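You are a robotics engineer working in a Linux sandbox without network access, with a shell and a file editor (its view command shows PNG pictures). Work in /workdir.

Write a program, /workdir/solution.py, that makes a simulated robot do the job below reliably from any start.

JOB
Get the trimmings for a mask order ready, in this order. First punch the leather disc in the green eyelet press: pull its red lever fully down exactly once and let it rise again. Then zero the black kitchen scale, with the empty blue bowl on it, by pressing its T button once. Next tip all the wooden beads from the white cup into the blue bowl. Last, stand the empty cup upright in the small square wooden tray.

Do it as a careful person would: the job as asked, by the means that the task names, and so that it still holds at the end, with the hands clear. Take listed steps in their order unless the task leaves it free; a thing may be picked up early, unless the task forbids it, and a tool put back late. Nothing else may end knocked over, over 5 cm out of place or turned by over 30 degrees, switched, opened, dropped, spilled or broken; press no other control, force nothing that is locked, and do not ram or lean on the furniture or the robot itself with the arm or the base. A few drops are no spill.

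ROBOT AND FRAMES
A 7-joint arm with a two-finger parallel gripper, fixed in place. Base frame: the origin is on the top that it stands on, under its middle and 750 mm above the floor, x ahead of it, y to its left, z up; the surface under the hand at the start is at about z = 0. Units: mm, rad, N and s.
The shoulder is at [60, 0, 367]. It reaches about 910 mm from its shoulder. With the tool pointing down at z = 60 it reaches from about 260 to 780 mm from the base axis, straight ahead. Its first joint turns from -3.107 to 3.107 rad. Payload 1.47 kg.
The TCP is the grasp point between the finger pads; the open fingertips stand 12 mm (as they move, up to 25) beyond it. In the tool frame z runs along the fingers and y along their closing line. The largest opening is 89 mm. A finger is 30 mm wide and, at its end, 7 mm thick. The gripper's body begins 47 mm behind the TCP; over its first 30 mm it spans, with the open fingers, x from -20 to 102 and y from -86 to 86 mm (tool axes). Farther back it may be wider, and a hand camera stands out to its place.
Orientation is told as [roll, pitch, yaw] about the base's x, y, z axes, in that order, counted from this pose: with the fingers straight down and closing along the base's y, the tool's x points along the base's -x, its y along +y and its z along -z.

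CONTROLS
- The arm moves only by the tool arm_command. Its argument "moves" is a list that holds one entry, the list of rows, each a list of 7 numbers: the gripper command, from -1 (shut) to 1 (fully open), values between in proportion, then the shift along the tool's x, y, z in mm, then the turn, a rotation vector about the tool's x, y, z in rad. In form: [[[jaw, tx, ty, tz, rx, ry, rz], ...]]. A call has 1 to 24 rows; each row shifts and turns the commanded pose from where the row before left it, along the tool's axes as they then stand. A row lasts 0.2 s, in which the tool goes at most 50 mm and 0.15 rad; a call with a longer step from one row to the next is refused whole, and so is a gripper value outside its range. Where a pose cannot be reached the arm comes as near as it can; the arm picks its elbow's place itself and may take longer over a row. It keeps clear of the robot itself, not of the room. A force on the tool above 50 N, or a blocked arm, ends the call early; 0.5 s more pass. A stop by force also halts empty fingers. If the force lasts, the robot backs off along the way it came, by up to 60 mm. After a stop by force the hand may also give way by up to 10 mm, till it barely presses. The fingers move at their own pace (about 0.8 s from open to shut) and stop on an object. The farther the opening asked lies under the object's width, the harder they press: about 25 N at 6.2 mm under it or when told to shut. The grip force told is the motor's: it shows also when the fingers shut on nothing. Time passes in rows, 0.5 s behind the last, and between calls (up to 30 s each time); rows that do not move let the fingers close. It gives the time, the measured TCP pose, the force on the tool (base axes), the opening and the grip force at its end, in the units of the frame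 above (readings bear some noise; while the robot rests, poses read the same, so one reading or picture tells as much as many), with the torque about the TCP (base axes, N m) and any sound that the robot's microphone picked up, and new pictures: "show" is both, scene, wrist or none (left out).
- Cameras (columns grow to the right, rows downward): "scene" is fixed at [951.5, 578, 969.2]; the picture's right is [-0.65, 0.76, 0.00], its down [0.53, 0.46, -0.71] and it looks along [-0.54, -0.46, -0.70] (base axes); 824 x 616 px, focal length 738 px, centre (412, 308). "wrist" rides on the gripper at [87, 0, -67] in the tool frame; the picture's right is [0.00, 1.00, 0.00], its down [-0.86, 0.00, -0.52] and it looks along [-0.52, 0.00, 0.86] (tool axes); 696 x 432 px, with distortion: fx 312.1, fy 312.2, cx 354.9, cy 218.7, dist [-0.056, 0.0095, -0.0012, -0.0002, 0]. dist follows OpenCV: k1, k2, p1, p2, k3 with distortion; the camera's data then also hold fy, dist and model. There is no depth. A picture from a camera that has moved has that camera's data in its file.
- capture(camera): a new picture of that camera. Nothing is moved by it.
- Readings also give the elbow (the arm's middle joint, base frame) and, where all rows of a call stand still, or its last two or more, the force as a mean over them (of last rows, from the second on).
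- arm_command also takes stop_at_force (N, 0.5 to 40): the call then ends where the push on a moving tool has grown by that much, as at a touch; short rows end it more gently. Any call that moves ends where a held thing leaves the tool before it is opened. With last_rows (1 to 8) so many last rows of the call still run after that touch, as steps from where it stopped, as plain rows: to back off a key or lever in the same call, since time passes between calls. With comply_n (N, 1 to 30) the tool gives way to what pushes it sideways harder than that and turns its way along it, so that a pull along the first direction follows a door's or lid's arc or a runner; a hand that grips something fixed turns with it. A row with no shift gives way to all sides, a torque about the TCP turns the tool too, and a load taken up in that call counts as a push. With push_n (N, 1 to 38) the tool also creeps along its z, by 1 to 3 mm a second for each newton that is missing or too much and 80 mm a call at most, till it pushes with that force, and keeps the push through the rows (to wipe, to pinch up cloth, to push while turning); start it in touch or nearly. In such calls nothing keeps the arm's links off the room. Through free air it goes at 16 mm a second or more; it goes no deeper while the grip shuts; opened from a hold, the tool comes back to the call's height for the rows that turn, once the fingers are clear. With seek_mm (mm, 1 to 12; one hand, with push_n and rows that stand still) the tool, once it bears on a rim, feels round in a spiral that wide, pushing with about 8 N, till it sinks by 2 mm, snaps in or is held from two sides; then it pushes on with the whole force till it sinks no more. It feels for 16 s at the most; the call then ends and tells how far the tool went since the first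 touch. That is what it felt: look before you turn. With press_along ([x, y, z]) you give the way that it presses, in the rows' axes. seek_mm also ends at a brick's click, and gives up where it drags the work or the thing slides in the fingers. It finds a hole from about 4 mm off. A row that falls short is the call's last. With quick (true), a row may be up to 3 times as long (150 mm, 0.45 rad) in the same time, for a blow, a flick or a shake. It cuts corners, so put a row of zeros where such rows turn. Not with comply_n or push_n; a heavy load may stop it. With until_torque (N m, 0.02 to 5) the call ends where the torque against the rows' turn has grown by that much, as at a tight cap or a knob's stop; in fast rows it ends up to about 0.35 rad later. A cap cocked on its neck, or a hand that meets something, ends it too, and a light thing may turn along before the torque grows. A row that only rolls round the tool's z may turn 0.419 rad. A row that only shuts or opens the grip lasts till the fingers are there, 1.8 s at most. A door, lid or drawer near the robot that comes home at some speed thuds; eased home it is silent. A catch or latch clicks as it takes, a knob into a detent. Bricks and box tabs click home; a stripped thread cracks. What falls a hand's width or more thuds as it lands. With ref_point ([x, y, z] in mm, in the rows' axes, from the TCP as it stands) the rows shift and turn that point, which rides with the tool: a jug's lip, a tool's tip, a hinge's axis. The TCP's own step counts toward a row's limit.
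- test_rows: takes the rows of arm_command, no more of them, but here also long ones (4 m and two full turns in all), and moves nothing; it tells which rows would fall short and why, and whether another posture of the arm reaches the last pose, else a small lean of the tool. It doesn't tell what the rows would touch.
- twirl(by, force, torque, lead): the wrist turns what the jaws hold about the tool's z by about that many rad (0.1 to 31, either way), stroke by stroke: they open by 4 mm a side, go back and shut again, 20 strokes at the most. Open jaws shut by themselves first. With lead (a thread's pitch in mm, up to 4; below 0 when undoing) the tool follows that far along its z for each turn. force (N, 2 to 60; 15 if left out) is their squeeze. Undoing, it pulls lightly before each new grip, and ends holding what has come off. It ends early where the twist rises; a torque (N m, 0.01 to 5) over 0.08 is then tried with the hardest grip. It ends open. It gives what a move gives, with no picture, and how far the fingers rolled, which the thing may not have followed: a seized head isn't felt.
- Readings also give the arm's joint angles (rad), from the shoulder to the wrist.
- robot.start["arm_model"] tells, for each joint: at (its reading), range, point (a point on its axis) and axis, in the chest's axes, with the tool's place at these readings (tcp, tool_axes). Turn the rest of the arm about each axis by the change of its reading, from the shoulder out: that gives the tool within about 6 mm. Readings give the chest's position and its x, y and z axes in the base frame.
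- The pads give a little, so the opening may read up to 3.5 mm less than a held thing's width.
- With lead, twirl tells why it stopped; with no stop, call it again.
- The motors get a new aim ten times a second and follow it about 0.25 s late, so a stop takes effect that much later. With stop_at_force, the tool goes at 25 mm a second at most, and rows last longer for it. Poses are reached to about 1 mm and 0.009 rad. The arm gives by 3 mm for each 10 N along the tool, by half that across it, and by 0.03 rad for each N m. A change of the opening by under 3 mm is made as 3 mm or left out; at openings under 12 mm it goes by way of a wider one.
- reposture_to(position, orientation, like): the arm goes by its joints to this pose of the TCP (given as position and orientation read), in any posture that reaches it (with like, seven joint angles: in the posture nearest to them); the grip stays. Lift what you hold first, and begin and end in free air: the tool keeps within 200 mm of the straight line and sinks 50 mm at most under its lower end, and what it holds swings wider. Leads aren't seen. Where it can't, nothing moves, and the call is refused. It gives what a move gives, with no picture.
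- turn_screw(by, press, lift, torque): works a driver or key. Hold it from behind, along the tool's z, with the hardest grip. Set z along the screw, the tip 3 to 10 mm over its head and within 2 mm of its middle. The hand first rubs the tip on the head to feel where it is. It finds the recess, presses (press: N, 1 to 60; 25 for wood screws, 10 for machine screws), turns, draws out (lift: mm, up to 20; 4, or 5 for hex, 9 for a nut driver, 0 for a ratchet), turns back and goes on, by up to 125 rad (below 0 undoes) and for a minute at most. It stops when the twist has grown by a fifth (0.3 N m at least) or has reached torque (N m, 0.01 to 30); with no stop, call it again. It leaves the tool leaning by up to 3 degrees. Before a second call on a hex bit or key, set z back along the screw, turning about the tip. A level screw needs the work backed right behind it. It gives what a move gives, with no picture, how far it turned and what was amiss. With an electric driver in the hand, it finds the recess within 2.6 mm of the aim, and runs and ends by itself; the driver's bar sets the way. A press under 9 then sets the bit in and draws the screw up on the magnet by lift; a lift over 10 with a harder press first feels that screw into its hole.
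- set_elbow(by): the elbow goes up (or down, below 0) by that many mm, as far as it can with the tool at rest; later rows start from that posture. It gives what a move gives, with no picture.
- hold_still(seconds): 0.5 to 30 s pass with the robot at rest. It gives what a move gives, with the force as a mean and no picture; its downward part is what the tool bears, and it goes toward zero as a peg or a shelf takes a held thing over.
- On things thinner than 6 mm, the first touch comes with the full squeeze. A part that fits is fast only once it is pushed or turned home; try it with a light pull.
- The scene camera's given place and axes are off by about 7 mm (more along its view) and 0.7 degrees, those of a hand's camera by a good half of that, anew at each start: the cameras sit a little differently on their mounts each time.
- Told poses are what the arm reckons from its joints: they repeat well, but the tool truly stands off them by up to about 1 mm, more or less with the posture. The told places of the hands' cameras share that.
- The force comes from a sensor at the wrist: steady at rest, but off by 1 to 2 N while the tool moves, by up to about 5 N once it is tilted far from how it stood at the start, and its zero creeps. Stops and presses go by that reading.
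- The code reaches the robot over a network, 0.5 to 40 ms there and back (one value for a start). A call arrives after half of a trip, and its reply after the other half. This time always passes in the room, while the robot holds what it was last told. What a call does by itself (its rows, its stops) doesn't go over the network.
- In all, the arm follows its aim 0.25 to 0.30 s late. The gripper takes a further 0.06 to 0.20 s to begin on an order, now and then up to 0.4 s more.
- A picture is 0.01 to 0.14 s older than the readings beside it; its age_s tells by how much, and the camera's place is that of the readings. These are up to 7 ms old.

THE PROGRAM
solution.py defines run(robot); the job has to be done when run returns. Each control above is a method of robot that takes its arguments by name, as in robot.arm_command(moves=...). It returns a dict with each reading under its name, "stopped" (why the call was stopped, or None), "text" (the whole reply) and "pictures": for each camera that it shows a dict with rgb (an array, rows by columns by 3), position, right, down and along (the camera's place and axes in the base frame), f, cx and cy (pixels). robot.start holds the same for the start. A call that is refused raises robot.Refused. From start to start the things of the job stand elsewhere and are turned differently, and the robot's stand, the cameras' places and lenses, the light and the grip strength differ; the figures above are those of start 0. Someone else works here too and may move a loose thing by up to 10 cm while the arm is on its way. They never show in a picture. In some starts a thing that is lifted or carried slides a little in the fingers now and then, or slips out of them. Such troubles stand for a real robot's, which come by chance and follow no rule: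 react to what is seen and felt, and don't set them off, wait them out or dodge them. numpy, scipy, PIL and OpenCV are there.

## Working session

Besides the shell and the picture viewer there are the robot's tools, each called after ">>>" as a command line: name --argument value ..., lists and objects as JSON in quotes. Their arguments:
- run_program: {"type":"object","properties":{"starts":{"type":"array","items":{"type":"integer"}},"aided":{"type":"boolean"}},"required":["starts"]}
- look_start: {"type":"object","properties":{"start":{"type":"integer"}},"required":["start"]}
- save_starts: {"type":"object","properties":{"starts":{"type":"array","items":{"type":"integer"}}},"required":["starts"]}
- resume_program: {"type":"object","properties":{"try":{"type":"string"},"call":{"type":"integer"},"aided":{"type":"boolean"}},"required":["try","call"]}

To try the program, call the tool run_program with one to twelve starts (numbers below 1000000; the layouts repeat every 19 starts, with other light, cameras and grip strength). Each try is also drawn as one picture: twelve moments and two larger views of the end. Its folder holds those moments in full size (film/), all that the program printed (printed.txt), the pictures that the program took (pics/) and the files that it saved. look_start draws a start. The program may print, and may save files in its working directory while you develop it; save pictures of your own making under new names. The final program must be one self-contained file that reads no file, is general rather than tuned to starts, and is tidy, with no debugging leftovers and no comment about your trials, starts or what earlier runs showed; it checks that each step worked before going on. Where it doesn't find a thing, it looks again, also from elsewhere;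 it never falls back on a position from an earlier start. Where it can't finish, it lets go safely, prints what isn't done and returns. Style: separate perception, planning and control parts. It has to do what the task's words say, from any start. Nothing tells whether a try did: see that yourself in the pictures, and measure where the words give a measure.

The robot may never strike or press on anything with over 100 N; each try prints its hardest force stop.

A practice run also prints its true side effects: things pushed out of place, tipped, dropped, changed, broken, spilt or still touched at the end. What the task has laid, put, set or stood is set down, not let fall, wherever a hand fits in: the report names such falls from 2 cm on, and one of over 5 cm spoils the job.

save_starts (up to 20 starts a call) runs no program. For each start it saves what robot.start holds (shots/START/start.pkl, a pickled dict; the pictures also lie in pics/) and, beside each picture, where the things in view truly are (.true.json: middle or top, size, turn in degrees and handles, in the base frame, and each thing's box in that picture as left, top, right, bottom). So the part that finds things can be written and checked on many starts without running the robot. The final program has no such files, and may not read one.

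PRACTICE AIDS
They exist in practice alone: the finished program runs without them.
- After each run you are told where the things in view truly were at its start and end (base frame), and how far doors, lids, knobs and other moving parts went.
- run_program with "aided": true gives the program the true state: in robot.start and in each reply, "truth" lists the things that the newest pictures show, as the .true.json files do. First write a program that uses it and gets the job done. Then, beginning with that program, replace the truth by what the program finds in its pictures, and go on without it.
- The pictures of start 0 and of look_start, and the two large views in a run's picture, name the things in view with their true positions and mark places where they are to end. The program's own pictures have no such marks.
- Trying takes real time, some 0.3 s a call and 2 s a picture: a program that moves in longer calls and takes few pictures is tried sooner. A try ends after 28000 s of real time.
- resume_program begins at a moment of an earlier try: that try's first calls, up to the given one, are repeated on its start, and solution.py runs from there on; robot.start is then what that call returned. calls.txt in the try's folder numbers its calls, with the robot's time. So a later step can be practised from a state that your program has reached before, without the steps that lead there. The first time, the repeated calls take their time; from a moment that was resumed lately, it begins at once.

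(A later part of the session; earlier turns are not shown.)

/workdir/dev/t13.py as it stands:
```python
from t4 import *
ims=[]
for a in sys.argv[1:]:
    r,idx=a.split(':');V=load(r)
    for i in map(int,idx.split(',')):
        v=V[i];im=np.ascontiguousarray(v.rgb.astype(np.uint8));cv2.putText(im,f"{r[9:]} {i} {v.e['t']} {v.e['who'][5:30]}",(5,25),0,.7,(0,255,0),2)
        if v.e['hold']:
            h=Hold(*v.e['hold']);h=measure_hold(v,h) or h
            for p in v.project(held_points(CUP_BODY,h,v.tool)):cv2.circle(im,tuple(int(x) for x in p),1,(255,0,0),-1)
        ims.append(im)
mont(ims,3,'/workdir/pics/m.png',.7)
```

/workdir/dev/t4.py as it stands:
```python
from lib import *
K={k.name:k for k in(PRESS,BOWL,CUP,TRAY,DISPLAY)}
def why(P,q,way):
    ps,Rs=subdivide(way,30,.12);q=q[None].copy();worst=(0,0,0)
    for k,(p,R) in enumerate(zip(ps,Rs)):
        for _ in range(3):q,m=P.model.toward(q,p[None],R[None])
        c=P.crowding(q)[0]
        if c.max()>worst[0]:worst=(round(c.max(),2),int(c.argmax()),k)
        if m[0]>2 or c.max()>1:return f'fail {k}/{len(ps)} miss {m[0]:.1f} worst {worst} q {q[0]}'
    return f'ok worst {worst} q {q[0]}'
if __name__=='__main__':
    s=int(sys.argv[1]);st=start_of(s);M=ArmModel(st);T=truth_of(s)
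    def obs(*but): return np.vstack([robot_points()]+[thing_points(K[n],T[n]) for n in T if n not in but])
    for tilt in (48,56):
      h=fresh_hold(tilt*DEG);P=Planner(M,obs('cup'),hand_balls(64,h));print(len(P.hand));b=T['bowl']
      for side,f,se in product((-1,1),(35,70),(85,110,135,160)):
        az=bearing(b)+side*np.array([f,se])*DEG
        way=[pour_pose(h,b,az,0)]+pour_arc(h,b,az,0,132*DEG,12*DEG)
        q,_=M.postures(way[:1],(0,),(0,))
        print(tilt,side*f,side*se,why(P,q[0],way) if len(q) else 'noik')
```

```bash
cd /workdir; cat parts/2_see.py
```

```text
def relocate(views, kind, place):
    """Where a thing is now that was at the given place; None if the views don't show it."""
    sighting = examine(views, kind, place)
    if sighting.support > 0.8:
        return sighting.place
    found = search(views, kind, around(place, 190), 1.5 if kind is DISPLAY else 2.5, max(0.6, sighting.support))
    return sighting.place if found is None and sighting.support > 0.6 else found


def find_cup(views):
    """Whether the cup stands or lies, as its kind, and its place or None."""
    place = search(views, CUP)
    support = 0 if place is None else examine(views, CUP, place).support
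    lying = search(views, LYING_CUP, least=max(support, 0.75)) if support < 0.85 else None
    return (CUP, place) if lying is None else (LYING_CUP, lying)


# ---- Closer looks: the lever, the display and the cup in the hand ----

def lever_is_up(views, press):
    shift, support = fit_parts(views, [HANDLE], lambda points, by: placed(points, press + [*by, 0]), np.zeros(2))
    return support[0] > 0.5 and np.linalg.norm(shift) < 10


def facing_away(display, bowl):
    """The display's place with its x axis pointing away from the bowl."""
    flipped = (display[:2] - bowl[:2]) @ heading(display[2])[:2] < 0
    return display + [0, 0, math.pi * flipped]


def lies_within(point, place, area):
    """Whether a point lies in an area that is told in the frame of a thing at the given place."""
    local = placed(at_height(point - place, 0), [0, 0, -place[2]])
    return all(low < value < high for value, (low, high) in zip(local, area))


def find_button(view, display):
    """The middle of the letter T, if it shows about where the display's place puts it."""
    grid = placed(level_grid(around(BUTTON, 26), BUTTON[2], 0.5), display)
    light, shown = view.from_above(GREY, grid)
    letter = np.zeros((27, 27), np.float32)
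    letter[5:22, 4:8] = letter[11:16, 4:23] = 1
    match = cv2.matchTemplate(band_pass(light, 4), band_pass(letter, 4), cv2.TM_CCOEFF_NORMED)
    _, peak, _, (col, row) = cv2.minMaxLoc(match)
    return grid[row + 13, col + 13] if peak > 0.56 and shown[row + 13, col + 13] else None


def reads_zero(view, display):
    """Whether the text is as short as "0 g"; None if it can't be made out."""
    step = 0.5
    light, shown = view.from_above(GREY, placed(level_grid(((-8, 5), (-27, 27)), SCALE_HEIGHT, step), display))
    paper = cv2.morphologyEx(light, cv2.MORPH_CLOSE, np.ones((25, 1), np.uint8))
    darkness = ((paper - light) / (paper + 15)).max(1)
    if not shown.all() or darkness.max() < 0.15:
        return None
    inked = np.flatnonzero(darkness > 0.3 * darkness.max())
    span, middle = (inked[-1] - inked[0]) * step, (inked[-1] + inked[0]) / 2 * step - 27
    return bool(span < 36) if span > 24 and abs(middle) < 3.5 else None


def held_points(points, hold, tool):
    """Points of the held cup in the base frame."""
    return ((points - UP * CUP_HEIGHT) @ lean(0, hold.tilt) + hold.rim) @ tool[1].T + tool[0]


def measure_hold(view, hold):
    """How the cup sits between the fingers, also if it has slid; None if its rim isn't seen there."""
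    def mover(points, rim):
        return held_points(points, Hold(rim, hold.tilt), view.tool)

    axis, upward = UP @ lean(0, hold.tilt), UP @ view.tool[1]
    found, least = None, 0.5
    for distance, way in [(0, axis), *product((10, 20, 30, 40, -10), (axis, upward, (axis + upward) / 2))]:
        rim, (support,) = fit_parts([view.whole()], CUP.parts, mover, hold.rim - distance * way, reaches=(16, 9, 5, 3))
        if support > least:
            found, least = Hold(rim, hold.tilt), support + 0.05
        if support > 0.78:
            break
    return found


def beads_in_cup(view, hold):
    """Whether anything of a bead's size, coloured or dark, shows inside the held cup."""
    inside = view.cover(held_points(ring(CUP_RADIUS - 7, CUP_HEIGHT), hold, view.tool), 0)
    rgb, grey = cv2.GaussianBlur(view.rgb, (0, 0), 1.5), cv2.GaussianBlur(view.channel(GREY), (0, 0), 1.5)
    warmth = (rgb[..., 0] - rgb[..., 2]) / (rgb[..., 0] + 25)
    dark = grey + 8 < 0.52 * (cv2.morphologyEx(grey, cv2.MORPH_CLOSE, disc(35)) + 8)
    spots = ((warmth > 0.39) | dark) * inside * view.clear
    return bool(cv2.morphologyEx(spots, cv2.MORPH_OPEN, disc(9)).any())


# ---- Whatever else stands on the table ----

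def disc(size):
    return cv2.getStructuringElement(cv2.MORPH_ELLIPSE, (size, size))


def thing_bodies(kind, place):
    """Convex bodies that make up a thing."""
    if kind is PRESS:
        bodies = [block(*PRESS_PLATE)] + PLATE.screens
    else:
        bodies = [block(*SCALE_BODY) if kind is DISPLAY else kind.parts[0].vertices]
    return [placed(body, place) for body in bodies]


def edge_agreement(views, known, grid, levels):
    """For each level over each point of the grid, how well the views agree on some edge there."""
    edges, agreement = [], []
    for view in views:
        light = np.log(view.channel(GREY) + 20)
        unknown = np.max([view.cover(body, 8) for body in known], 0) == 0
        edges.append(np.where(unknown, band_pass(light, 4), np.nan))
    for z in levels:
        laid = []
        for view, image in zip(views, edges):
            pixels = view.project(grid + UP * z)
            steep = np.linalg.norm(grid[..., :2] - view.origin[:2], axis=-1) < 1.1 * view.origin[2]
            laid.append(np.where(view.shows(pixels) & steep, view.sample(image, pixels), np.nan))
        count, total, power = np.sum(~np.isnan(laid), 0), np.nansum(laid, 0), np.nansum(np.square(laid), 0)
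        shared = (total ** 2 - power) / np.maximum(count - 1, 1) * (count >= 3)
        agreement.append(cv2.blur(shared, (7, 7)) / (cv2.blur(power, (7, 7)) + 0.01))
    return np.array(agreement, np.float32)


def clutter_heights(views, known, grid, step):
    """Over each point of the grid, the height of what stands there; 0 where the views see through to the table."""
    levels = np.arange(0, 91, 6)
    agreement = edge_agreement(views, known, grid, levels)
    table, most, heights = agreement[:2].max(0), agreement.max(0), levels[agreement.argmax(0)]
    raised = most > np.maximum(table + 0.15, 0.4)
    for view in views:
        behind = view.origin + (grid - view.origin) * (view.origin[2] / (view.origin[2] - heights))[..., None]
        raised &= view.sample(table, (behind - grid[0, 0])[..., :2] / step) < most + 0.1
    return heights * cv2.morphologyEx(raised.astype(np.uint8), cv2.MORPH_OPEN, disc(3))


def clutter_points(views, known):
    """Points that fill what stands on the table besides the known bodies; tall things get a margin."""
    step = 3
    grid = level_grid(WORK_AREA, 0, step)
    heights, points = clutter_heights(views, known, grid, step), []
    for z in range(12, 91, 6):
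        filled = cv2.dilate((heights >= z).astype(np.uint8), disc(7 if z >= 60 else 1))
        points.append(grid[::2, ::2][filled[::2, ::2] > 0] + UP * (z + 4))
    return np.vstack(points)
```

```bash
cd /workdir; cat parts/3_plan.py
```

```text
# ======================================================================================
# Planning
# ======================================================================================

GATE_HEIGHT, GATE_RADIUS = 500.0, 580.0     # where the arm may change its posture freely
UNSEEN_HEIGHT = 340.0                       # what stands behind the surveyed area is taken to be this tall
GRIP_HEIGHT, GRIP_SHORT = 32.0, 2.0         # of the TCP: over the cup's foot; short of its axis
GRIP_OPENING = 81.0
STANDING_TILTS, LYING_TILTS = np.array([56, 48]) * DEG, np.array([73, 64, 54]) * DEG
HOVER, CARRY_HEIGHT = 70.0, 180.0           # of the TCP over a grip; of the rim over the table
FORK_RADIUS, FORK_SLANT = 187.0, 20 * DEG   # where and how the fingers straddle the lever
FORK_WIDE, FORK_NARROW = 58.0, 34.0         # their openings on the way there and in the pull
BUTTON_ROOM, BOWL_SHIFT = 84.0, 45.0        # from the bowl's middle: what the fingers need; the most it is moved
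PINCH, PINCH_OPENING = np.array([-4.0, 0.0, 17.0]), 28.0    # where the pads hold the bowl's wall
FULL_TIP, UTMOST_TIP = 124 * DEG, 132 * DEG
GOOD, UNFIT = 1.0, 100.0                    # costs: not worth bettering; not to be taken

# A way of taking the cup: the hand's azimuth, the tilt of the hold, and how much higher than usual.
Grip = namedtuple("Grip", "azimuth tilt rise")
# A way of doing a step: what was chosen, and the poses that the tool goes through.
Route = namedtuple("Route", "choice poses")
# A route with its cost, and the postures in which it begins (None: as the arm stands) and ends.
Plan = namedtuple("Plan", "cost choice poses posture end")


# ---- Poses for the steps ----

def survey_pose(azimuth, radius):
    """The camera looks down from high over the table, and back at the base when close in."""
    tilt = np.interp(radius, [330, 560], [15, 25]) * DEG
    return at_height(SHOULDER + heading(azimuth) * radius, GATE_HEIGHT), lean(azimuth, tilt)


def gate_over(pose):
    """A pose high over the given one, drawn in to where the arm is at ease: further, if the wrist leans out."""
    outward = heading(bearing(pose[0]))
    leaning = max(0, -pose[1][:, 2] @ outward)
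    out = min(max(apart(pose[0], SHOULDER), 380), GATE_RADIUS - 400 * leaning)
    return at_height(SHOULDER + outward * out, GATE_HEIGHT), pose[1]


def rise_routes(pose):
    """Ways from a pose up to its gate: straight, up first, or back along the fingers first."""
    firsts = [UP * 100, UP * 40, UP * 60 - pose[1][:, 2] * 80]
    return [Route(None, [shifted(pose, by), gate_over(shifted(pose, by))]) for by in firsts]


def fork_pose(press, angle, back=0.0):
    """The fingers astride the lever's handle, coming from its end."""
    axis, along = heading(press[2] + math.pi / 2), placed(on_lever(UP, angle), press) - placed(on_lever(0 * UP), press)
    z = axis * math.sin(FORK_SLANT) - along * math.cos(FORK_SLANT)
    x = axis * math.cos(FORK_SLANT) + along * math.sin(FORK_SLANT)
    return placed(on_lever(UP * FORK_RADIUS, angle), press) - z * back, np.column_stack([x, np.cross(z, x), z])


def fork_arc(press, first, last, step=5 * DEG):
    count = math.ceil(abs(last - first) / step)
    return [fork_pose(press, angle) for angle in np.linspace(first, last, count + 1)[1:]]


def fork_angle(press, position):
    """The lever's angle at which the fork has this position."""
    offset = position - at_height(press, PIVOT_HEIGHT)
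    return math.atan2(offset @ heading(press[2]), offset[2])


def lever_routes(press):
    poses = [fork_pose(press, LEVER_UP, 100), fork_pose(press, LEVER_UP)]
    return [Route(None, poses + fork_arc(press, LEVER_UP, LEVER_DOWN + 3 * DEG))]


def fingertip_pose(point, azimuth):
    axes = lean(azimuth, 28 * DEG)
    return point - axes @ SHUT_FINGERTIP, axes


def display_look(display, azimuth, height):
    """A pose from which the display and the button are seen past the shut fingers."""
    return fingertip_pose(placed(BUTTON * [1, 0.3, 1], display) - heading(azimuth) * 105 + UP * height, azimuth)


def hover_pose(point, azimuth):
    """The last pose before the fingers go down on a point; from here the bowl shows, if it is near."""
    return fingertip_pose(point - heading(azimuth) * 50 + UP * 80, azimuth)


def azimuths_toward(point):
    return bearing(point) + np.array([0, -25, 25, -50, 50]) * DEG


def button_routes(display):
    button = placed(BUTTON, display)
    return [Route(azimuth, [display_look(display, azimuth, 190), display_look(display, azimuth, 90),
                            hover_pose(button, azimuth), fingertip_pose(button + UP * 60, azimuth),
                            fingertip_pose(button + UP * 12, azimuth)])
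            for azimuth in azimuths_toward(button)]


def pinch_pose(bowl, azimuth, side):
    """The fingers astride the bowl's wall, on its left (side 1) or its right (side -1)."""
    axes = turned(-side * BOWL_FLARE * heading(azimuth)) @ lean(azimuth, 28 * DEG)
    wall = at_height(bowl, BOWL_RIM - 7) + heading(azimuth + side * math.pi / 2) * (BOWL_RADIUS - 3)
    return wall - axes @ PINCH, axes


def shift_poses(bowl, display, azimuth, side):
    """For taking the bowl by its wall toward the pan's middle.

    The poses: where the bowl shows; over its wall; astride that; at its new place; clear of it.
    """
    way = at_height(placed(PAN_MIDDLE, display) - bowl, 0)
    way *= BOWL_SHIFT / max(np.linalg.norm(way), BOWL_SHIFT)
    pinch = pinch_pose(bowl, azimuth, side)
    back = -pinch[1][:, 2] * 40
    return [shifted(pinch, by) for by in (UP * 70 - heading(azimuth) * 70, back, 0, way, way + back)]


def shift_routes(bowl, display):
    return [Route(choice, shift_poses(bowl, display, *choice)) for choice in product(azimuths_toward(bowl), (1, -1))]


def peek_routes(display, azimuth):
    """Ways to poses from which the display is seen aslant, under a bowl that overhangs it."""
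    routes, middle = [], at_height(display, SCALE_HEIGHT)
    for swing, slant in product((0, -0.6, 0.6), (45 * DEG, 35 * DEG)):
        position, axes = display_look(display, azimuth + swing, 110)
        turn = turned(heading(display[2] + math.pi / 2) * slant)
        routes.append(Route(None, [(middle + turn @ (position - middle), turn @ axes)]))
    return routes


def fresh_hold(tilt):
    return Hold(lean(0, tilt).T @ [GRIP_SHORT, 0, CUP_HEIGHT - GRIP_HEIGHT], tilt)


def slide(hold):
    """How much lower the cup sits in the fingers than in a fresh hold."""
    return (lean(0, hold.tilt) @ (fresh_hold(hold.tilt).rim - hold.rim))[2]


def cup_place(hold, pose):
    """Where the held cup's rim is, and the azimuth of the hand."""
    return pose[0] + pose[1] @ hold.rim, math.atan2(pose[1][0, 1], -pose[1][1, 1])


def cup_tip(hold, pose):
    """How far the held cup is tipped."""
    return hold.tilt - math.atan2(pose[1][2, 0], -pose[1][2, 2])


def cup_pose(hold, rim, azimuth, tip=0.0):
    """The tool pose that puts the rim's middle there, with the cup tipped toward the azimuth."""
    axes = lean(azimuth, hold.tilt - tip)
    return rim - axes @ hold.rim, axes


def pour_pose(hold, bowl, azimuths, tip):
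    """The lip over the bowl and as low as the cup's wall and the hand's camera allow.

    Before any bead can leave, the hand swings from the first azimuth to the second and
    keeps high enough for the cup to slide in the fingers without meeting the bowl.
    """
    degrees = tip / DEG
    azimuth = np.interp(degrees, [0, 45], azimuths)
    height = np.interp(degrees, [0, 30, 45, 62, 75, 90, 105, 120, 140], [106, 92, 78, 32, 18, 12, 12, 13, 25])
    height += max(slide(hold), 0) * max(-math.cos(tip), 0)
    short = np.interp(degrees, [0, 60, 90, 120, 140], [10, 14, 18, 14, 8])
    lip = at_height(bowl, BOWL_RIM + height) - heading(azimuth) * short
    rim = lip - CUP_RADIUS * (heading(azimuth) * math.cos(tip) - UP * math.sin(tip))
    pose = cup_pose(hold, rim, azimuth, tip)
    camera_room = (pose[0] + pose[1] @ CAMERA)[2] - CAMERA_RADIUS - SCALE_HEIGHT
    return shifted(pose, UP * max(0, 16 - camera_room))


def pour_arc(hold, bowl, azimuths, first, last, step=6 * DEG):
    count = max(1, math.ceil(abs(last - first) / step))
    return [pour_pose(hold, bowl, azimuths, tip) for tip in np.linspace(first, last, count + 1)[1:]]


def grip_pose(kind, place, grip):
    """The pose for a grip of the standing or lying cup, and the hold that comes of it."""
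    if kind is CUP:
        rim, azimuth, tip = at_height(place, CUP_HEIGHT), grip.azimuth, 0
    else:
        rim, azimuth, tip = placed(on_its_side(UP * CUP_HEIGHT), place), place[2], LYING_TIP
    pose = shifted(cup_pose(fresh_hold(grip.tilt), rim, azimuth, tip), UP * grip.rise)
    return pose, Hold((rim - pose[0]) @ pose[1], grip.tilt)


def grip_routes(kind, place, rise):
    tilts, azimuths = (STANDING_TILTS, np.arange(-180, 180, 15) * DEG) if kind is CUP else (LYING_TILTS, place[2:])
    grips = [Grip(azimuth, tilt, rise) for tilt, azimuth in product(tilts, azimuths)]
    return [Route(grip, [shifted(pose, UP * HOVER), pose])
            for grip in grips for pose, _ in [grip_pose(kind, place, grip)]]


def carry_ways(hold, pose, goal_pose):
    """Ways for the upright cup from one pose to over another: straight, or by a side."""
    (start, azimuth), (goal, goal_azimuth) = cup_place(hold, pose), cup_place(hold, goal_pose)
    height = max(CARRY_HEIGHT, start[2])
    side = np.cross(UP, goal - start) / max(apart(goal, start), 1)
    swing = wrapped(goal_azimuth - azimuth)
    return [[cup_pose(hold, at_height(start, height), azimuth),
             cup_pose(hold, at_height((start + goal) / 2 + side * detour, height), azimuth + swing * share),
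             cup_pose(hold, at_height(goal, CARRY_HEIGHT), goal_azimuth)]
            for detour, share in ((0, 0.5), (110, 0.25), (-110, 0.25))]


def pour_routes(hold, pose, bowl):
    """The choice is the pour's two azimuths; the first three poses carry the cup to the bowl."""
    routes = []
    for side, first, second in product((-1, 1), (25, 55, 85), (90, 120, 150)):
        azimuths = bearing(bowl) + side * np.array([first, second]) * DEG
        upright = pour_pose(hold, bowl, azimuths, 0)
        pour = [upright] + pour_arc(hold, bowl, azimuths, 0, UTMOST_TIP, 12 * DEG)
        routes += [Route(azimuths, way + pour) for way in carry_ways(hold, pose, upright)]
    return routes


def tray_spot(tray):
    """Where the cup's rim goes: over the tray's middle, or a little nearer if that is far out."""
    nearer = np.interp(apart(tray, SHOULDER), [780, 840], [0, 9])
    return at_height(tray, TRAY_FLOOR + CUP_HEIGHT) - heading(bearing(tray)) * nearer


def landing(hold, spot):
    """Where the rim is once the cup stands or, if it sits too high in the fingers, the hand is down."""
    (position, axes), balls = cup_pose(hold, UP * CUP_HEIGHT, 0), hand_balls(2 * CUP_FOOT_RADIUS)
    lowest = position[2] + np.min(balls[:, :3] @ axes[2] - balls[:, 3])
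    return spot + UP * max(0, 2.5 - lowest)


def stand_routes(hold, spot, pose=None, short=170):
    """Ways to stand the cup on a spot; the choice is the hand's azimuth there.

    The last three poses: short of the spot, so that it shows beyond the cup; over it; on it.
    """
    routes, nod = [], max(0, hold.tilt - STANDING_TILTS.max())
    for azimuth in bearing(spot) + np.arange(-180, 180, 15) * DEG:
        poses = [cup_pose(hold, at_height(spot - heading(azimuth) * short, CARRY_HEIGHT), azimuth, nod)]
        poses += [cup_pose(hold, rim, azimuth) for rim in (spot + UP * HOVER, landing(hold, spot))]
        ways = [[]] if pose is None else carry_ways(hold, pose, poses[0])
        routes += [Route(azimuth, way + poses) for way in ways]
    return routes


# ---- What is in the way, and what must keep clear of it ----

def upright_cylinder(place, radius, top, step=6.0):
    points = block((-radius, radius), (-radius, radius), (0, top), step)
    rim = [ring(radius, z, math.ceil(2 * math.pi * radius / step)) for z in np.arange(top, 0, -step)]
    return np.vstack(rim + [points[np.hypot(points[:, 0], points[:, 1]) < radius]]) + at_height(place, 0)


def robot_points():
    return np.vstack([block((-110, 165), (-120, 220), (0, 125), 15), upright_cylinder((-55, 177), 25, 900, 15)])


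def press_points(press, with_lever=True):
    solids = [block(*solid, 6) for solid in [PRESS_PLATE] + PRESS_FRAME]
    if with_lever:
        solids.append(on_lever(block(*LEVER_BAR, 6)))
    return placed(np.vstack(solids), press)


def thing_points(kind, place):
    if kind is PRESS:
        return press_points(place)
    if kind is DISPLAY:
        return placed(block(*SCALE_BODY, 8), place)
    if kind is TRAY:
        return placed(block((-52, 52), (-52, 52), (0, TRAY_RIM), 8), place)
    vertices = kind.parts[0].vertices
    return upright_cylinder(place, np.hypot(*vertices.T[:2]).max(), vertices[:, 2].max())


def hand_balls(opening, hold=None):
    """Rows of (x, y, z, radius, room wanted) that cover the hand, and a held cup, in the tool frame."""
    half = opening / 2
    tip = 25 - 13 * (opening / FULL_OPENING) ** 2
    sided = [(x, half + 3, tip - 7, 8) for x in (-8, 8)]
    sided += [(0, half + 4, tip - 24, 15), (0, half + 10, tip - 44, 18), (0, 0.6 * half + 43, -62, 20),
              (0, 27, -72, 32), (0, 22, -120, 38)]
    balls = [(x, y * side, z, radius, 14) for x, y, z, radius in sided for side in (1, -1)]
    balls += [(-44, 0, -97, 20, 16), (-44, 0, -115, 20, 16), (*CAMERA, CAMERA_RADIUS, 14), (58, 0, -110, 14, 14)]
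    balls += [(0, 0, -back, 48, 30) for back in (165, 210, 255)]
    if hold is not None:
        wall = np.vstack([ring(CUP_RADIUS - 3, -3, 10), ring(CUP_FOOT_RADIUS - 3, 14 - CUP_HEIGHT, 6)])
        balls += [(*point, 3, 6) for point in wall @ lean(0, hold.tilt) + hold.rim]
    return np.array(balls, float)


class ArmModel:
    """The arm's kinematics, for many postures at once."""

    def __init__(self, start):
        model = start["arm_model"]
        chest, origin = np.array(start["chest axes"]).T, np.array(start["chest position"])
        self.at, self.limits = np.array(model["at"]), np.array(model["range"]).T
        self.points, self.axes = np.array(model["point"]) @ chest.T + origin, np.array(model["axis"]) @ chest.T
        self.tool = chest @ model["tcp"] + origin, chest @ np.array(model["tool_axes"]).T

    def chain(self, joints):
        """The tool's position and axes, and each joint's point and axis."""
        turn, shift, points, axes = np.tile(np.eye(3), (len(joints), 1, 1)), 0.0, [], []
        for point, axis, angle in zip(self.points, self.axes, (joints - self.at).T):
            points.append(turn @ point + shift)
            axes.append(turn @ axis)
            turn = turn @ turned(angle[:, None] * axis)
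            shift = points[-1] - turn @ point
        return turn @ self.tool[0] + shift, turn @ self.tool[1], np.stack(points, 1), np.stack(axes, 1)

    def toward(self, joints, positions, tools, liked=None):
        """One least-motion step toward the poses, and how far off (mm) the tool was before it."""
        tcp, tool, points, axes = self.chain(joints)
        twist = Rotation.from_matrix(tools @ tool.transpose(0, 2, 1)).as_rotvec()
        error = np.hstack([(positions - tcp) / 300, twist])[..., None]
        columns = np.concatenate([np.cross(axes, tcp[:, None] - points) / 300, axes], 2)
        jacobian = columns.transpose(0, 2, 1)
        inverse = columns @ np.linalg.inv(jacobian @ columns + 1e-4 * np.eye(6))
        drift = 0.1 * ((joints if liked is None else liked) - joints)[..., None]
        step = (drift + inverse @ (error - jacobian @ drift))[..., 0]
        step *= np.minimum(1, 0.3 / (np.abs(step).max(1, keepdims=True) + 1e-9))
        return np.clip(joints + step, *self.limits), 300 * np.linalg.norm(error[..., 0], axis=1)

    def postures(self, poses, swivels, wrists):
        """For each pose, postures with the elbow swivelled and the wrist rolled in several ways."""
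        seeds, which = [], []
        for (k, (position, tool)), swivel, wrist in product(enumerate(poses), swivels, wrists):
            azimuth = bearing(position - 250 * tool[:, 2])
            roll = wrapped(azimuth - math.atan2(tool[0, 1], -tool[1, 1]) - wrist)
            seeds.append([azimuth + swivel * 0.6, 0.2, -swivel, 1.6, wrist, 1.0, np.clip(roll, -2.8, 2.8)])
            which.append(k)
        positions, tools = (np.array([poses[k][part] for k in which]) for part in (0, 1))
        joints = seeds = np.array(seeds)
        for count in range(40):
            joints, miss = self.toward(joints, positions, tools, seeds if count < 32 else None)
        return joints[miss < 1], np.array(which)[miss < 1]

    def swing(self, first, last, arch, stoop):
        """Postures a short way apart, from one to another, by which hand and wrist rise instead of sinking.

        The upper arm stoops forward on the way, which takes the elbow off what stands behind it.
        """
        share = np.linspace(0, 1, 2 + int(np.abs(last - first).max() / 0.7))[:, None]
        joints, wanted = first + share * (last - first), None
        if stoop:
            joints = np.insert(joints, [1, -1], [first, last], axis=0)
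            share = np.insert(share, [1, -1], [[0], [1]], axis=0)
            joints[1:-1, [1, 3]] += np.clip(-joints[1:-1, [1]], 0, stoop) * [1, -1]
        for _ in range(12):
            tcp, tool, points, axes = self.chain(joints)
            spots = np.stack([tcp, tcp - 250 * tool[:, :, 2]], 1)
            if wanted is None:
                wanted = spots[0, :, 2] + share * (spots[-1, :, 2] - spots[0, :, 2]) + arch * np.sin(math.pi * share)
            lifts = np.cross(axes[:, None], spots[:, :, None] - points[:, None])[..., 2]
            lack = np.maximum(wanted - spots[..., 2], 0)[..., None]
            step = lifts.transpose(0, 2, 1) @ np.linalg.solve(lifts @ lifts.transpose(0, 2, 1) + 900 * np.eye(2), lack)
            joints = np.clip(joints + 0.6 * step[..., 0], *self.limits)
        return joints

    def balls(self, joints, hand):
        """Middles, radii and room wanted of the balls that cover the hand and the arm."""
        tcp, tool, points, axes = self.chain(joints)
        elbow, wrist, forearm = points[:, 3], points[:, 5], axes[:, 4]
        arm = [(wrist - back * forearm, 52) for back in range(0, 281, 56)]
        arm += [(wrist - 65 * axes[:, 5] - back * forearm, 45) for back in (0, 50, 100)]
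        arm += [(elbow, 65), (elbow + 60 * axes[:, 3], 55)]
        middles = np.concatenate([tcp[:, None] + hand[:, :3] @ tool.transpose(0, 2, 1),
                                  np.stack([middle for middle, _ in arm], 1)], 1)
        return middles, np.r_[hand[:, 3], [radius for _, radius in arm]], np.r_[hand[:, 4], [55] * len(arm)]


class Planner:
    """Ranks routes by how the arm would fare on them among the given obstacles."""

    def __init__(self, model, obstacles, hand):
        self.model, self.tree, self.hand = model, cKDTree(obstacles), hand

    def crowding(self, joints):
        """For each posture and ball: 0 with all the room wanted, 1 at a touch."""
        middles, radii, wanted = self.model.balls(joints, self.hand)
        heights = middles[..., 2]
        unseen = np.hypot(np.maximum(middles[..., 0] - WORK_AREA[0][0], 0), np.maximum(heights - UNSEEN_HEIGHT, 0))
        room = np.min([self.tree.query(middles, distance_upper_bound=120)[0], heights, unseen], 0)
        offsets = middles[:, :len(self.hand)] - SHOULDER
        column = np.linalg.norm(np.maximum(offsets, [-np.inf, -np.inf, 0]), axis=-1) - 75
        room[:, :len(self.hand)] = np.minimum(room[:, :len(self.hand)], column)
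        return np.maximum(0, 1 - (room - radii) / wanted)

    def follow(self, joints, ways, lenient=False):
        """The cost of each way from the posture beside it, and the posture in which it ends.

        If lenient, what seems to touch at the outset is no hindrance as long as it gets no worse.
        """
        paths = [subdivide(way, 30, 0.12) for way in ways]
        joints, lengths = joints.copy(), np.array([len(path[0]) for path in paths])
        crowding = self.crowding(joints)
        allowed = np.maximum(1, lenient * (crowding + 0.1))
        cost, strain, haste = np.zeros((3, len(ways)))
        for k in range(lengths.max()):
            live = np.flatnonzero((k < lengths) & (cost < UNFIT))
            if not len(live):
                break
            positions, tools = (np.array([paths[i][part][k] for i in live]) for part in (0, 1))
            after = joints[live]
            for _ in range(3):
                after, miss = self.model.toward(after, positions, tools)
            near, step = self.crowding(after), after - joints[live]
            spare = np.minimum(after - self.model.limits[0], self.model.limits[1] - after).min(1)
            crowding[live] = np.maximum(crowding[live], near)
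            strain[live] = np.maximum(strain[live], 1 - spare / 0.35)
            haste[live] = np.maximum(haste[live], np.abs(step).max(1) / 0.2 - 1)
            cost[live] += 0.1 * np.linalg.norm(step, axis=1) + UNFIT * ((miss > 2) | (near > allowed[live]).any(1))
            joints[live] = after
        return cost + 4 * np.sum(np.minimum(crowding, 1) ** 2, 1) + 6 * strain ** 2 + 3 * haste, joints

    def from_here(self, joints, pose, routes):
        """Plans that go on from where the arm stands, best first."""
        ways = [[pose] + route.poses for route in routes]
        costs, ends = self.follow(np.tile(joints, (len(routes), 1)), ways, lenient=True)
        return self.ranked([Plan(cost, *route, None, end) for cost, route, end in zip(costs, routes, ends)])

    def from_gate(self, routes, swivels=(0, -0.6, 0.6), wrists=(0, -1.6, 1.6)):
        """Plans that begin with a new posture high over the route, best first.

        The postures are chosen at the routes' ends and followed backward.
        """
        ways = [route.poses[::-1] + [gate_over(route.poses[0])] for route in routes]
        ends, which = self.model.postures([way[0] for way in ways], swivels, wrists)
        if not len(which):
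            return []
        costs, postures = self.follow(ends, [ways[k] for k in which])
        costs += 0.3 * np.abs(ends[:, 2]) + 0.1 * np.abs(ends[:, 4])
        return self.ranked([Plan(cost, *routes[k], first, last)
                            for cost, k, first, last in zip(costs, which, postures, ends)])

    def elbow_may_rise(self, joints, pose):
        """Whether the arm has room to swing its elbow up while the tool stays at a pose."""
        swing = [joints[None]]
        for _ in range(30):
            upright = swing[-1] * [1, -6, 1, 1, 1, 1, 1]
            swing.append(self.model.toward(swing[-1], pose[0][None], pose[1][None], upright)[0])
        crowding = self.crowding(np.vstack(swing))
        return np.all(crowding < np.maximum(crowding[0] + 0.1, 0.6))

    def easiest(self, pose):
        """The posture for a pose that has the most room, with the elbow up if that makes no difference."""
        postures = self.model.postures([pose], (0, -0.7, 0.7, -1.4, 1.4), [0])[0]
        return postures[np.argmin(self.crowding(postures).max(1) + 0.1 * np.abs(postures[:, 2]))]

    def stations(self, first, last):
        """The postures by which the arm gets from first to last with the most room."""
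        def crowding(swing):
            near = self.crowding(np.vstack([np.linspace(a, b, 7) for a, b in zip(swing, swing[1:])]))
            return np.max(near - np.maximum(near[[0, -1]].max(0) - 0.6, 0))

        swings = [self.model.swing(first, last, arch, stoop) for stoop, arch in product((0, 0.5, 1), (0, 60, 140))]
        swing = min(swings, key=lambda swing: crowding(swing) + 0.01 * len(swing))
        if crowding(swing) > 0.95:
            raise Setback("no clear way to another posture")
        return swing[1:][np.abs(np.diff(swing, axis=0)).max(1) > 0.01]

    @staticmethod
    def ranked(plans):
        return sorted((plan for plan in plans if plan.cost < UNFIT), key=lambda plan: plan.cost)


def plan_grip(model, obstacles, kind, place, onward):
    """The best grip of the cup from which onward(hold, pose) has a route that fits too.

    A higher grip holds less safely, and is for where the usual one has no room.
    """
    best, least, tried = None, UNFIT, []
    for rise in (0, 9):
        for plan in Planner(model, obstacles, hand_balls(GRIP_OPENING)).from_gate(grip_routes(kind, place, rise)):
            if plan.cost + GOOD > least or len(tried) == 60:
                break
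            if any(plan.choice == other.choice and np.abs(plan.end - other.end).max() < 0.4 for other in tried):
                continue
            tried.append(plan)
            pose, hold = grip_pose(kind, place, plan.choice)
            planner = Planner(model, obstacles, hand_balls(2 * CUP_RADIUS, hold))
            sequels = planner.from_here(plan.end, pose, onward(hold, pose))
            if sequels and plan.cost + sequels[0].cost < least:
                best, least = plan, plan.cost + sequels[0].cost
        if best is not None:
            return best
    raise Setback("no clear way to the cup")
```

```bash
cd /workdir; sed -n 1,300p parts/4_control.py
```

```text
# ======================================================================================
# Control
# ======================================================================================

MOST_ROWS = 24
# Paces: the longest shift and turn of a row.
BRISK, GENTLE, CAREFUL, SLOW = (40, 0.12), (20, 0.08), (10, 3 * DEG), (4, 1.5 * DEG)


class Arm:
    """Moves the tool through poses, works the fingers and takes pictures."""

    def __init__(self, robot):
        self.robot, self.reading = robot, robot.start
        self.aim, self.opening = self.pose, FULL_OPENING
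        self.mount = np.zeros(6)

    @property
    def pose(self):
        axes = Rotation.from_euler("xyz", self.reading["orientation"]).as_matrix() @ TOOL_AT_ZERO
        return np.array(self.reading["position"], float), axes

    @property
    def joints(self):
        return np.array(self.reading["joint angles"], float)

    @property
    def width(self):
        return self.reading["width"]

    @property
    def lift(self):
        """The upward force on the tool."""
        return self.reading["ft_force"][2]

    def row(self, shift=(0, 0, 0), turn=(0, 0, 0)):
        return [float(value) for value in (2 * self.opening / FULL_OPENING - 1, *shift, *turn)]

    def move(self, poses, pace, **options):
        """Go straight from pose to pose; gives why that ended early, or None."""
        positions, axes = subdivide([self.aim] + poses, *pace)
        rows = [self.row(axes[k].T @ (positions[k + 1] - positions[k]), turn_between(axes[k], axes[k + 1]))
                for k in range(len(axes) - 1)]
        for first in range(0, len(rows), MOST_ROWS):
            last = min(first + MOST_ROWS, len(rows))
            self.reading = self.robot.arm_command(moves=[rows[first:last]], **options)
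            self.aim = positions[last], axes[last]
            position, tool = self.pose
            off, askew = np.linalg.norm([position - self.aim[0], turn_between(tool, self.aim[1])], axis=1)
            if self.reading["stopped"] or off > 10 or askew > 0.07:
                self.aim = self.pose
                return self.reading["stopped"] or "the arm fell short"
        return None

    def go(self, poses, pace=BRISK):
        stopped = self.move(poses, pace)
        if stopped:
            raise Setback(stopped)

    def touch(self, poses, step, force):
        """Creep through the poses till the tool bears on something; tells whether it did."""
        return self.move(poses, (step, 0.02), stop_at_force=force) is not None

    def grip(self, opening):
        self.opening = opening
        self.reading = self.robot.arm_command(moves=[[self.row()]])

    def wait(self, seconds):
        self.reading = self.robot.hold_still(seconds=seconds)

    def raise_elbow(self):
        try:
            self.reading = self.robot.set_elbow(by=300)
        except self.robot.Refused:
            return
        self.aim = self.pose

    def reposture(self, pose, posture):
        """Go by the joints; tells whether the arm found a way."""
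        orientation = Rotation.from_matrix(pose[1] @ TOOL_AT_ZERO).as_euler("xyz")
        try:
            self.reading = self.robot.reposture_to(position=pose[0].tolist(), orientation=orientation.tolist(),
                                                   like=posture.tolist())
        except self.robot.Refused:
            return False
        self.aim = self.pose
        if self.reading["stopped"]:
            raise Setback(self.reading["stopped"])
        return True

    def view(self, reply):
        view = View(reply["pictures"]["wrist"], self.pose, self.width)
        view.correct(self.mount)
        return view

    def look(self):
        return self.view(self.robot.capture(camera="wrist"))


# ======================================================================================
# The job
# ======================================================================================

# The azimuth and radius of each look: the first round, and another from elsewhere.
SURVEYS = [[(0.65, 560), (0.05, 600), (-0.55, 560), (-0.5, 330), (0.2, 330), (0.9, 330)],
           [(1.1, 480), (0.35, 620), (-0.25, 470), (-0.95, 480)]]
THINGS = PRESS, BOWL, DISPLAY, CUP, TRAY
TRIES = 5


def best(plans, what):
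    if not plans:
        raise Setback(f"no clear way {what}")
    return plans[0]


class Job:
    """The steps of the job, and what is known about the table and the cup."""

    def __init__(self, robot):
        self.arm, self.model = Arm(robot), ArmModel(robot.start)
        self.places, self.clutter, self.overview = {}, np.zeros((0, 3)), []
        self.hold, self.regrips = None, 0

    @property
    def cup(self):
        """The kind under which the cup's place is known."""
        return LYING_CUP if LYING_CUP in self.places else CUP

    # ---- Getting about ----

    def obstacles(self, *but):
        things = [thing_points(kind, place) for kind, place in self.places.items()
                  if kind not in but and not (kind is self.cup and self.hold)]
        return np.vstack([robot_points(), self.clutter] + things)

    def planner(self, *but):
        return Planner(self.model, self.obstacles(*but), hand_balls(self.arm.width, self.hold))

    def from_here(self, routes, *but):
        """Plans from where the arm stands, with its elbow raised first if there are none without."""
        arm, planner = self.arm, self.planner(*but)
        plans = planner.from_here(arm.joints, arm.pose, routes)
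        if not plans and planner.elbow_may_rise(arm.joints, arm.pose):
            arm.raise_elbow()
            plans = planner.from_here(arm.joints, arm.pose, routes)
        return plans

    def rise(self):
        if self.arm.pose[0][2] < GATE_HEIGHT - 20:
            routes = rise_routes(self.arm.pose)
            self.arm.go((self.from_here(routes) or routes)[0].poses)

    def swing_to(self, posture):
        position, axes, _, _ = self.model.chain(posture[None])
        return self.arm.reposture((position[0], axes[0]), posture)

    def take_posture(self, posture):
        """Rise, and swing into a posture station by station; a step that the arm refuses is split up."""
        self.rise()
        for station in self.planner().stations(self.arm.joints, posture):
            if not (self.swing_to(station) or all(map(self.swing_to, np.linspace(self.arm.joints, station, 5)[1:]))):
                raise Setback("the arm found no way to another posture")

    def enter(self, plan):
        """Take the plan's posture high up, and come down to its first pose."""
        self.take_posture(plan.posture)
        self.arm.go(plan.poses[:1])

    # ---- Looking ----

    def look(self):
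        """A view with the held cup left out; also measures how that sits in the hand."""
        view = self.arm.look()
        if self.hold is None:
            return view
        if not self.has_cup():
            raise Setback("the cup slipped out")
        self.hold = measure_hold(view, self.hold) or self.hold
        return view.without(held_points(CUP_BODY, self.hold, view.tool), 10)

    def look_around(self, looks):
        """A view from each place; with the cup in the hand, not from those close to the arm's base."""
        views = []
        for azimuth, radius in looks:
            if self.hold is None or radius > 400:
                self.take_posture(self.planner().easiest(survey_pose(azimuth, radius)))
                views.append(self.look())
        return views

    def past_bowl(self, view):
        return view.without(placed(BOWL_BODY, self.places[BOWL]), 4)

    def note(self, kind, place):
        if kind in (CUP, LYING_CUP):
            self.places.pop(self.cup, None)
        self.places[kind] = facing_away(place, self.places[BOWL]) if kind is DISPLAY else place

    def find(self, views, kinds):
        """Search the views for things; gives those that they don't show."""
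        missing = []
        for kind in kinds:
            if kind is CUP:
                kind, place = find_cup(views)
            elif kind is not DISPLAY:
                place = search(views, kind)
            elif BOWL not in missing:
                place = search([self.past_bowl(view) for view in views], kind, around(self.places[BOWL], 170), 1.5)
            else:
                place = None
            if place is None:
                missing.append(kind)
            else:
                self.note(kind, place)
        return missing

    def seek(self, *kinds):
        """Look for things from high up, and from elsewhere if need be."""
        for looks in SURVEYS:
            kinds = self.find(self.look_around(looks), kinds)
            if not kinds:
                return
        raise Setback("found no " + " and no ".join(kind.name for kind in kinds))

    def recheck(self, views, kind):
        """Bring a thing's place up to date; gives how far that changed, or infinity if it isn't seen."""
        before = self.places[kind]
        place = relocate(views, kind, before)
        if place is None:
            return math.inf
        self.note(kind, place)
        return apart(place, before)

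    def take_stock(self, views, kinds):
        """Find things, and map whatever else stands on the table."""
        missing = self.find(views, kinds)
        if missing:
            self.seek(*missing)
        known = [body for kind, place in self.places.items() for body in thing_bodies(kind, place)]
        self.clutter = clutter_points(views, known)

    def survey(self):
        self.overview = [self.arm.view(self.arm.robot.start)] + self.look_around(SURVEYS[0])
        self.arm.mount = fit_mount(self.overview, self.arm.mount, (16, 5))
        self.take_stock(self.overview, THINGS)

    # ---- The press ----

    def approach_lever(self):
        """Come before the lever's end, and make sure that it is there."""
        for _ in range(TRIES):
            press = self.places[PRESS]
            obstacles = np.vstack([self.obstacles(PRESS), press_points(press, with_lever=False)])
            planner = Planner(self.model, obstacles, hand_balls(FORK_WIDE))
            self.enter(best(planner.from_gate(lever_routes(press)), "to the lever"))
            view = self.look()
            if lever_is_up([view], press):
                self.recheck(self.overview + [view], PRESS)
                return self.places[PRESS]
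            self.overview = []
            self.seek(PRESS)
        raise Setback("the lever was not seen from close by")

    def bottom_lever(self, press):
        """Push on, degree by degree, till the lever bears on its stop."""
        free = self.arm.lift
        for angle in LEVER_DOWN + np.arange(-1, 10) * DEG:
            self.arm.go([fork_pose(press, angle)], GENTLE)
            if self.arm.lift > free + 10 and fork_angle(press, self.arm.pose[0]) > LEVER_DOWN:
                return
            if self.arm.lift > free + 25:
                break
        raise Setback("the lever's stop was not felt where it is due")

    def pull_lever(self):
        arm, press = self.arm, self.approach_lever()
        arm.opening = FORK_WIDE
        arm.go([fork_pose(press, LEVER_UP, 60), fork_pose(press, LEVER_UP)], GENTLE)
        try:
            arm.grip(FORK_NARROW)
            arm.go(fork_arc(press, LEVER_UP, LEVER_DOWN - 3 * DEG), GENTLE)
            self.bottom_lever(press)
        finally:
            arm.go(fork_arc(press, fork_angle(press, arm.aim[0]), LEVER_UP), GENTLE)
            arm.grip(FORK_WIDE)
            arm.go([fork_pose(press, LEVER_UP, 100)], GENTLE)
            arm.grip(FULL_OPENING)
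        if not lever_is_up([self.look()], press) and not lever_is_up(self.look_around(SURVEYS[0]), press):
            raise Setback("the lever is not seen to be up again")

    # ---- The scale ----

    def shift_bowl(self):
        """Take the bowl by its wall and set it back from the button, if it stays where it is seen."""
        arm, display = self.arm, self.places[DISPLAY]
        arm.grip(PINCH_OPENING)
        plan = best(self.planner(BOWL).from_gate(shift_routes(self.places[BOWL], display)), "to the bowl")
        self.enter(plan)
```

```bash
cd /workdir; sed -n 300,600p parts/4_control.py; python3 dev/t13.py 039_start505:0,1
```

```text
        self.enter(plan)
        if self.recheck([self.look()], BOWL) > 12:
            return
        look, over, pinch, there, clear = shift_poses(self.places[BOWL], display, *plan.choice)
        arm.go([over], GENTLE)
        if arm.touch([pinch], 4, 5):
            arm.go([over], GENTLE)
            return
        arm.grip(0)
        arm.go([shifted(pinch, UP * 3), shifted(there, UP * 3), there], SLOW)
        arm.grip(PINCH_OPENING)
        arm.go([clear, look], GENTLE)
        self.recheck([self.look()], BOWL)

    def sight_button(self, azimuth):
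        """Come closer look by look; gives the button's place, or None if something has changed."""
        for height in (190, 90):
            self.arm.go([display_look(self.places[DISPLAY], azimuth, height)])
            view = self.look()
            if 12 < self.recheck([view], BOWL) < math.inf:
                return None
            view = self.past_bowl(view)
            button = find_button(view, self.places[DISPLAY])
            moved = self.recheck([view], DISPLAY) if button is None else 0
            if moved == math.inf:
                self.arm.grip(FULL_OPENING)
                self.seek(BOWL, DISPLAY)
            if moved > 12:
                return None
        return placed(BUTTON, self.places[DISPLAY]) if button is None else button

    def button_is_clear(self, button, azimuth):
        """A last look, from just before the button, at whether the bowl leaves room for the fingers."""
        self.arm.go([hover_pose(button, azimuth)], GENTLE)
        self.recheck([self.look()], BOWL)
        return apart(self.places[BOWL], button) > BUTTON_ROOM - 4

    def approach_button(self):
        """Come close to the button, with the bowl out of the way; gives the button and the hand's azimuth."""
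        for _ in range(TRIES):
            if apart(self.places[BOWL], placed(BUTTON, self.places[DISPLAY])) < BUTTON_ROOM:
                self.shift_bowl()
                continue
            self.arm.grip(0)
            plan = best(self.planner().from_gate(button_routes(self.places[DISPLAY])), "to the T button")
            self.enter(plan)
            button = self.sight_button(plan.choice)
            if button is not None and self.button_is_clear(button, plan.choice):
                return button, plan.choice
        raise Setback("the T button was not seen from close by")

    def press_button(self, button, azimuth):
        """Tells whether the fingertip was stopped at the button's height."""
        arm = self.arm
        arm.go([fingertip_pose(button + UP * height, azimuth) for height in (60, 7)], GENTLE)
        for _ in range(2):
            touched = arm.touch([fingertip_pose(button - UP * 12, azimuth)], 0.9, 6)
            height = (arm.pose[0] + arm.pose[1] @ SHUT_FINGERTIP - button)[2]
            if not touched or height < 2:
                break
        arm.go([fingertip_pose(button + UP * 60, azimuth), display_look(self.places[DISPLAY], azimuth, 90)], GENTLE)
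        return touched and height < 2

    def read_display(self):
        view = self.look()
        self.recheck([view], BOWL)
        view = self.past_bowl(view)
        sighting = examine([view], DISPLAY, self.places[DISPLAY])
        return reads_zero(view, sighting.place) if sighting.support > 0.6 else None

    def shows_zero(self, azimuth):
        """Whether the settled display reads zero; None if it can be read neither from here nor aslant."""
        self.arm.wait(3)
        zero = self.read_display()
        peeks = self.from_here(peek_routes(self.places[DISPLAY], azimuth)) if zero is None else []
        if peeks:
            self.arm.go(peeks[0].poses)
            zero = self.read_display()
        return zero

    def zero_scale(self):
        for _ in range(2):
            button, azimuth = self.approach_button()
            if not lies_within(self.places[BOWL], self.places[DISPLAY], SCALE_PAN):
                raise Setback("the bowl is not on the scale")
            felt = self.press_button(button, azimuth)
            zero = self.shows_zero(azimuth)
            if zero or (zero is None and felt):
                return
        raise Setback("the scale does not read zero")

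    # ---- The cup ----

    def has_cup(self):
        if self.arm.width < 2 * CUP_FOOT_RADIUS - 6:
            self.hold = None
        return self.hold is not None

    def close_on_cup(self, grip):
        """From over the cup, go down round it look by look, and grip it if it stays where it is."""
        arm = self.arm
        for height, allowed in ((HOVER, 8), (45, 5)):
            moved = self.recheck([self.look()], self.cup)
            if moved > allowed:
                return moved
            pose, hold = grip_pose(self.cup, self.places[self.cup], grip)
            arm.go([shifted(pose, UP * height), shifted(pose, UP * 45)], GENTLE)
        if not arm.touch([pose], 5, 8):
            seen = measure_hold(arm.look(), hold)
            if seen is not None and np.linalg.norm(seen.rim - hold.rim) < 8:
                arm.grip(0)
                self.hold = seen
        if not self.has_cup():
            arm.grip(GRIP_OPENING)
            arm.go([shifted(pose, UP * HOVER)], GENTLE)
            return self.recheck([self.look()], self.cup)
        return 0

    def take_cup(self, onward):
        """Grip the cup so that one of the routes from onward(hold, pose) can follow."""
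        for _ in range(TRIES):
            plan = plan_grip(self.model, self.obstacles(self.cup), self.cup, self.places[self.cup], onward)
            self.rise()
            self.arm.grip(GRIP_OPENING)
            self.enter(plan)
            moved = self.close_on_cup(plan.choice)
            if self.has_cup():
                return
            if moved == math.inf:
                self.seek(CUP)
        raise Setback("the cup could not be taken")

    def carry_to(self, spot, short):
        """Bring the upright cup to over a spot, or so far short of it; gives the hand's azimuth."""
        plans = self.from_here(stand_routes(self.hold, spot, self.arm.pose, short), TRAY)
        if plans:
            self.arm.go(plans[0].poses[:-2], GENTLE)
        elif not beads_in_cup(self.look().whole(), self.hold):
            plans = self.planner(TRAY).from_gate(stand_routes(self.hold, spot, None, short))
            self.enter(best(plans, "to stand the cup"))
        return best(plans, "to stand the cup").choice

    def set_down(self, spot, azimuth):
        """Lower the cup and let go, if it comes to stand at the height that is due; tells whether it did."""
        arm = self.arm
        for height in (HOVER, 36):
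            arm.go([cup_pose(self.hold, spot + UP * height, azimuth)], GENTLE)
            self.look()
        arm.touch([cup_pose(self.hold, landing(self.hold, spot) + UP * 8, azimuth)], 3, 4)
        for _ in range(3):
            touched = arm.touch([cup_pose(self.hold, spot - UP * 12, azimuth)], 1.2, 3)
            self.look()
            rim = cup_place(self.hold, arm.pose)[0]
            if touched and rim[2] < landing(self.hold, spot)[2] + 4.5:
                arm.grip(GRIP_OPENING)
                self.hold = None
                self.note(CUP, at_height(rim, 0))
                break
        arm.go([shifted(arm.pose, UP * HOVER)], GENTLE)
        return self.hold is None

    def let_go(self):
        """Stand a held cup back where it was taken, and draw the hand up."""
        if self.has_cup():
            spot = at_height(self.places[self.cup], CUP_HEIGHT)
            if not self.set_down(spot, self.carry_to(spot, 0)):
                raise Setback("the cup could not be put back")
        self.arm.grip(FULL_OPENING)
        self.rise()

    def with_cup(self, step):
        """Do a step with the cup; after a setback, free the hand, look afresh and begin it again."""
        for _ in range(TRIES - 1):
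            try:
                return step()
            except Setback as setback:
                print(f"Trying again: {setback}.")
                self.let_go()
                self.take_stock(self.look_around(SURVEYS[0] + SURVEYS[1]), (BOWL, CUP, TRAY))
        return step()

    # ---- The beads ----

    def tip(self, azimuths, last, pace):
        first = cup_tip(self.hold, self.arm.aim)
        self.arm.go(pour_arc(self.hold, self.places[BOWL], azimuths, first, last), pace)
        return self.look()

    def check_grip(self):
        """Have the cup taken afresh, twice at most, if it has slid far down in the fingers."""
        self.look()
        if slide(self.hold) > 12 and self.regrips < 2:
            self.regrips += 1
            raise Setback("the cup slid in the fingers")

    def aim_at_bowl(self, azimuths):
        """Tip the cup as far as no bead leaves, unless the bowl has gone; gives how far that was off."""
        bowl = self.places[BOWL]
        self.arm.go([pour_pose(self.hold, bowl, azimuths, 0)], GENTLE)
        for tip, pace in ((45 * DEG, GENTLE), (62 * DEG, CAREFUL)):
            moved = self.recheck([self.tip(azimuths, tip, pace)], BOWL)
            if moved > 15:
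                self.arm.go(pour_arc(self.hold, bowl, azimuths, tip, 0), GENTLE)
                break
        return moved

    def approach_bowl(self):
        """Bring the cup over the bowl, tipped but not yet pouring; gives the pour's azimuths."""
        for _ in range(TRIES):
            plan = best(self.from_here(pour_routes(self.hold, self.arm.pose, self.places[BOWL])), "to pour")
            for poses in (plan.poses[:1], plan.poses[1:3]):
                self.arm.go(poses, GENTLE)
                self.check_grip()
            moved = self.aim_at_bowl(plan.choice)
            if moved <= 15:
                return plan.choice
            if moved == math.inf:
                break
        raise Setback("the bowl is not where it was")

    def empty_cup(self, azimuths):
        """Tip the cup over, and again further while beads are seen in it; tells whether it is empty."""
        self.tip(azimuths, 100 * DEG, SLOW)
        for last in (FULL_TIP, UTMOST_TIP, UTMOST_TIP):
            self.tip(azimuths, last, SLOW)
            self.arm.wait(1)
            if not beads_in_cup(self.tip(azimuths, 45 * DEG, GENTLE).whole(), self.hold):
                return True
            self.tip(azimuths, 80 * DEG, GENTLE)
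        return False

    def pour(self):
        if self.cup is LYING_CUP:
            print("The cup has fallen over: beads may be spilt.")
        self.take_cup(lambda hold, pose: pour_routes(hold, pose, self.places[BOWL]))
        azimuths, hold = self.approach_bowl(), self.hold
        try:
            return self.empty_cup(azimuths)
        finally:
            self.arm.go(pour_arc(hold, self.places[BOWL], azimuths, cup_tip(hold, self.arm.aim), 0), GENTLE)

    def tip_beads(self):
        if not self.with_cup(self.pour):
            print("Not sure that all beads are out: something still shows in the cup.")

    # ---- The tray ----

    def cup_in_tray(self):
        return not self.has_cup() and self.cup is CUP and lies_within(self.places[CUP], self.places[TRAY], TRAY_MIDDLE)

    def review_tray(self):
        """Draw back from the cup, and see where it and the tray are now."""
        self.arm.go([shifted(self.arm.pose, UP * 70)], GENTLE)
        view = self.look()
        if self.recheck([view], CUP) == math.inf:
            self.seek(CUP, TRAY)
        elif self.recheck([view.without(placed(CUP_BODY, self.places[CUP]) + UP * TRAY_FLOOR, 4)], TRAY) == math.inf:
            self.seek(TRAY)

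    def stand(self):
        for _ in range(TRIES):
            if self.cup_in_tray():
                return
            if not self.has_cup():
                self.take_cup(lambda hold, pose: rise_routes(pose))
            azimuth = self.carry_to(tray_spot(self.places[TRAY]), 170)
            moved = self.recheck([self.look()], TRAY)
            if moved == math.inf:
                self.seek(TRAY)
            elif moved < 12 and self.set_down(tray_spot(self.places[TRAY]), azimuth):
                self.review_tray()
        raise Setback("the cup does not stand in the tray")

    def stand_cup(self):
        self.with_cup(self.stand)


def run(robot):
    job = Job(robot)
    steps = [("find the things", job.survey), ("punch the leather disc", job.pull_lever),
             ("zero the scale", job.zero_scale), ("tip the beads into the bowl", job.tip_beads),
             ("stand the cup in the tray", job.stand_cup)]
    try:
        while steps:
            steps[0][1]()
            steps.pop(0)
    except (Setback, robot.Refused) as setback:
        print(f"Stopped: {setback}. Not done: {'; '.join(name for name, _ in steps)}.")
    try:
        job.let_go()
    except (Setback, robot.Refused) as setback:
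        print(f"The hand is not drawn clear: {setback}.")
```

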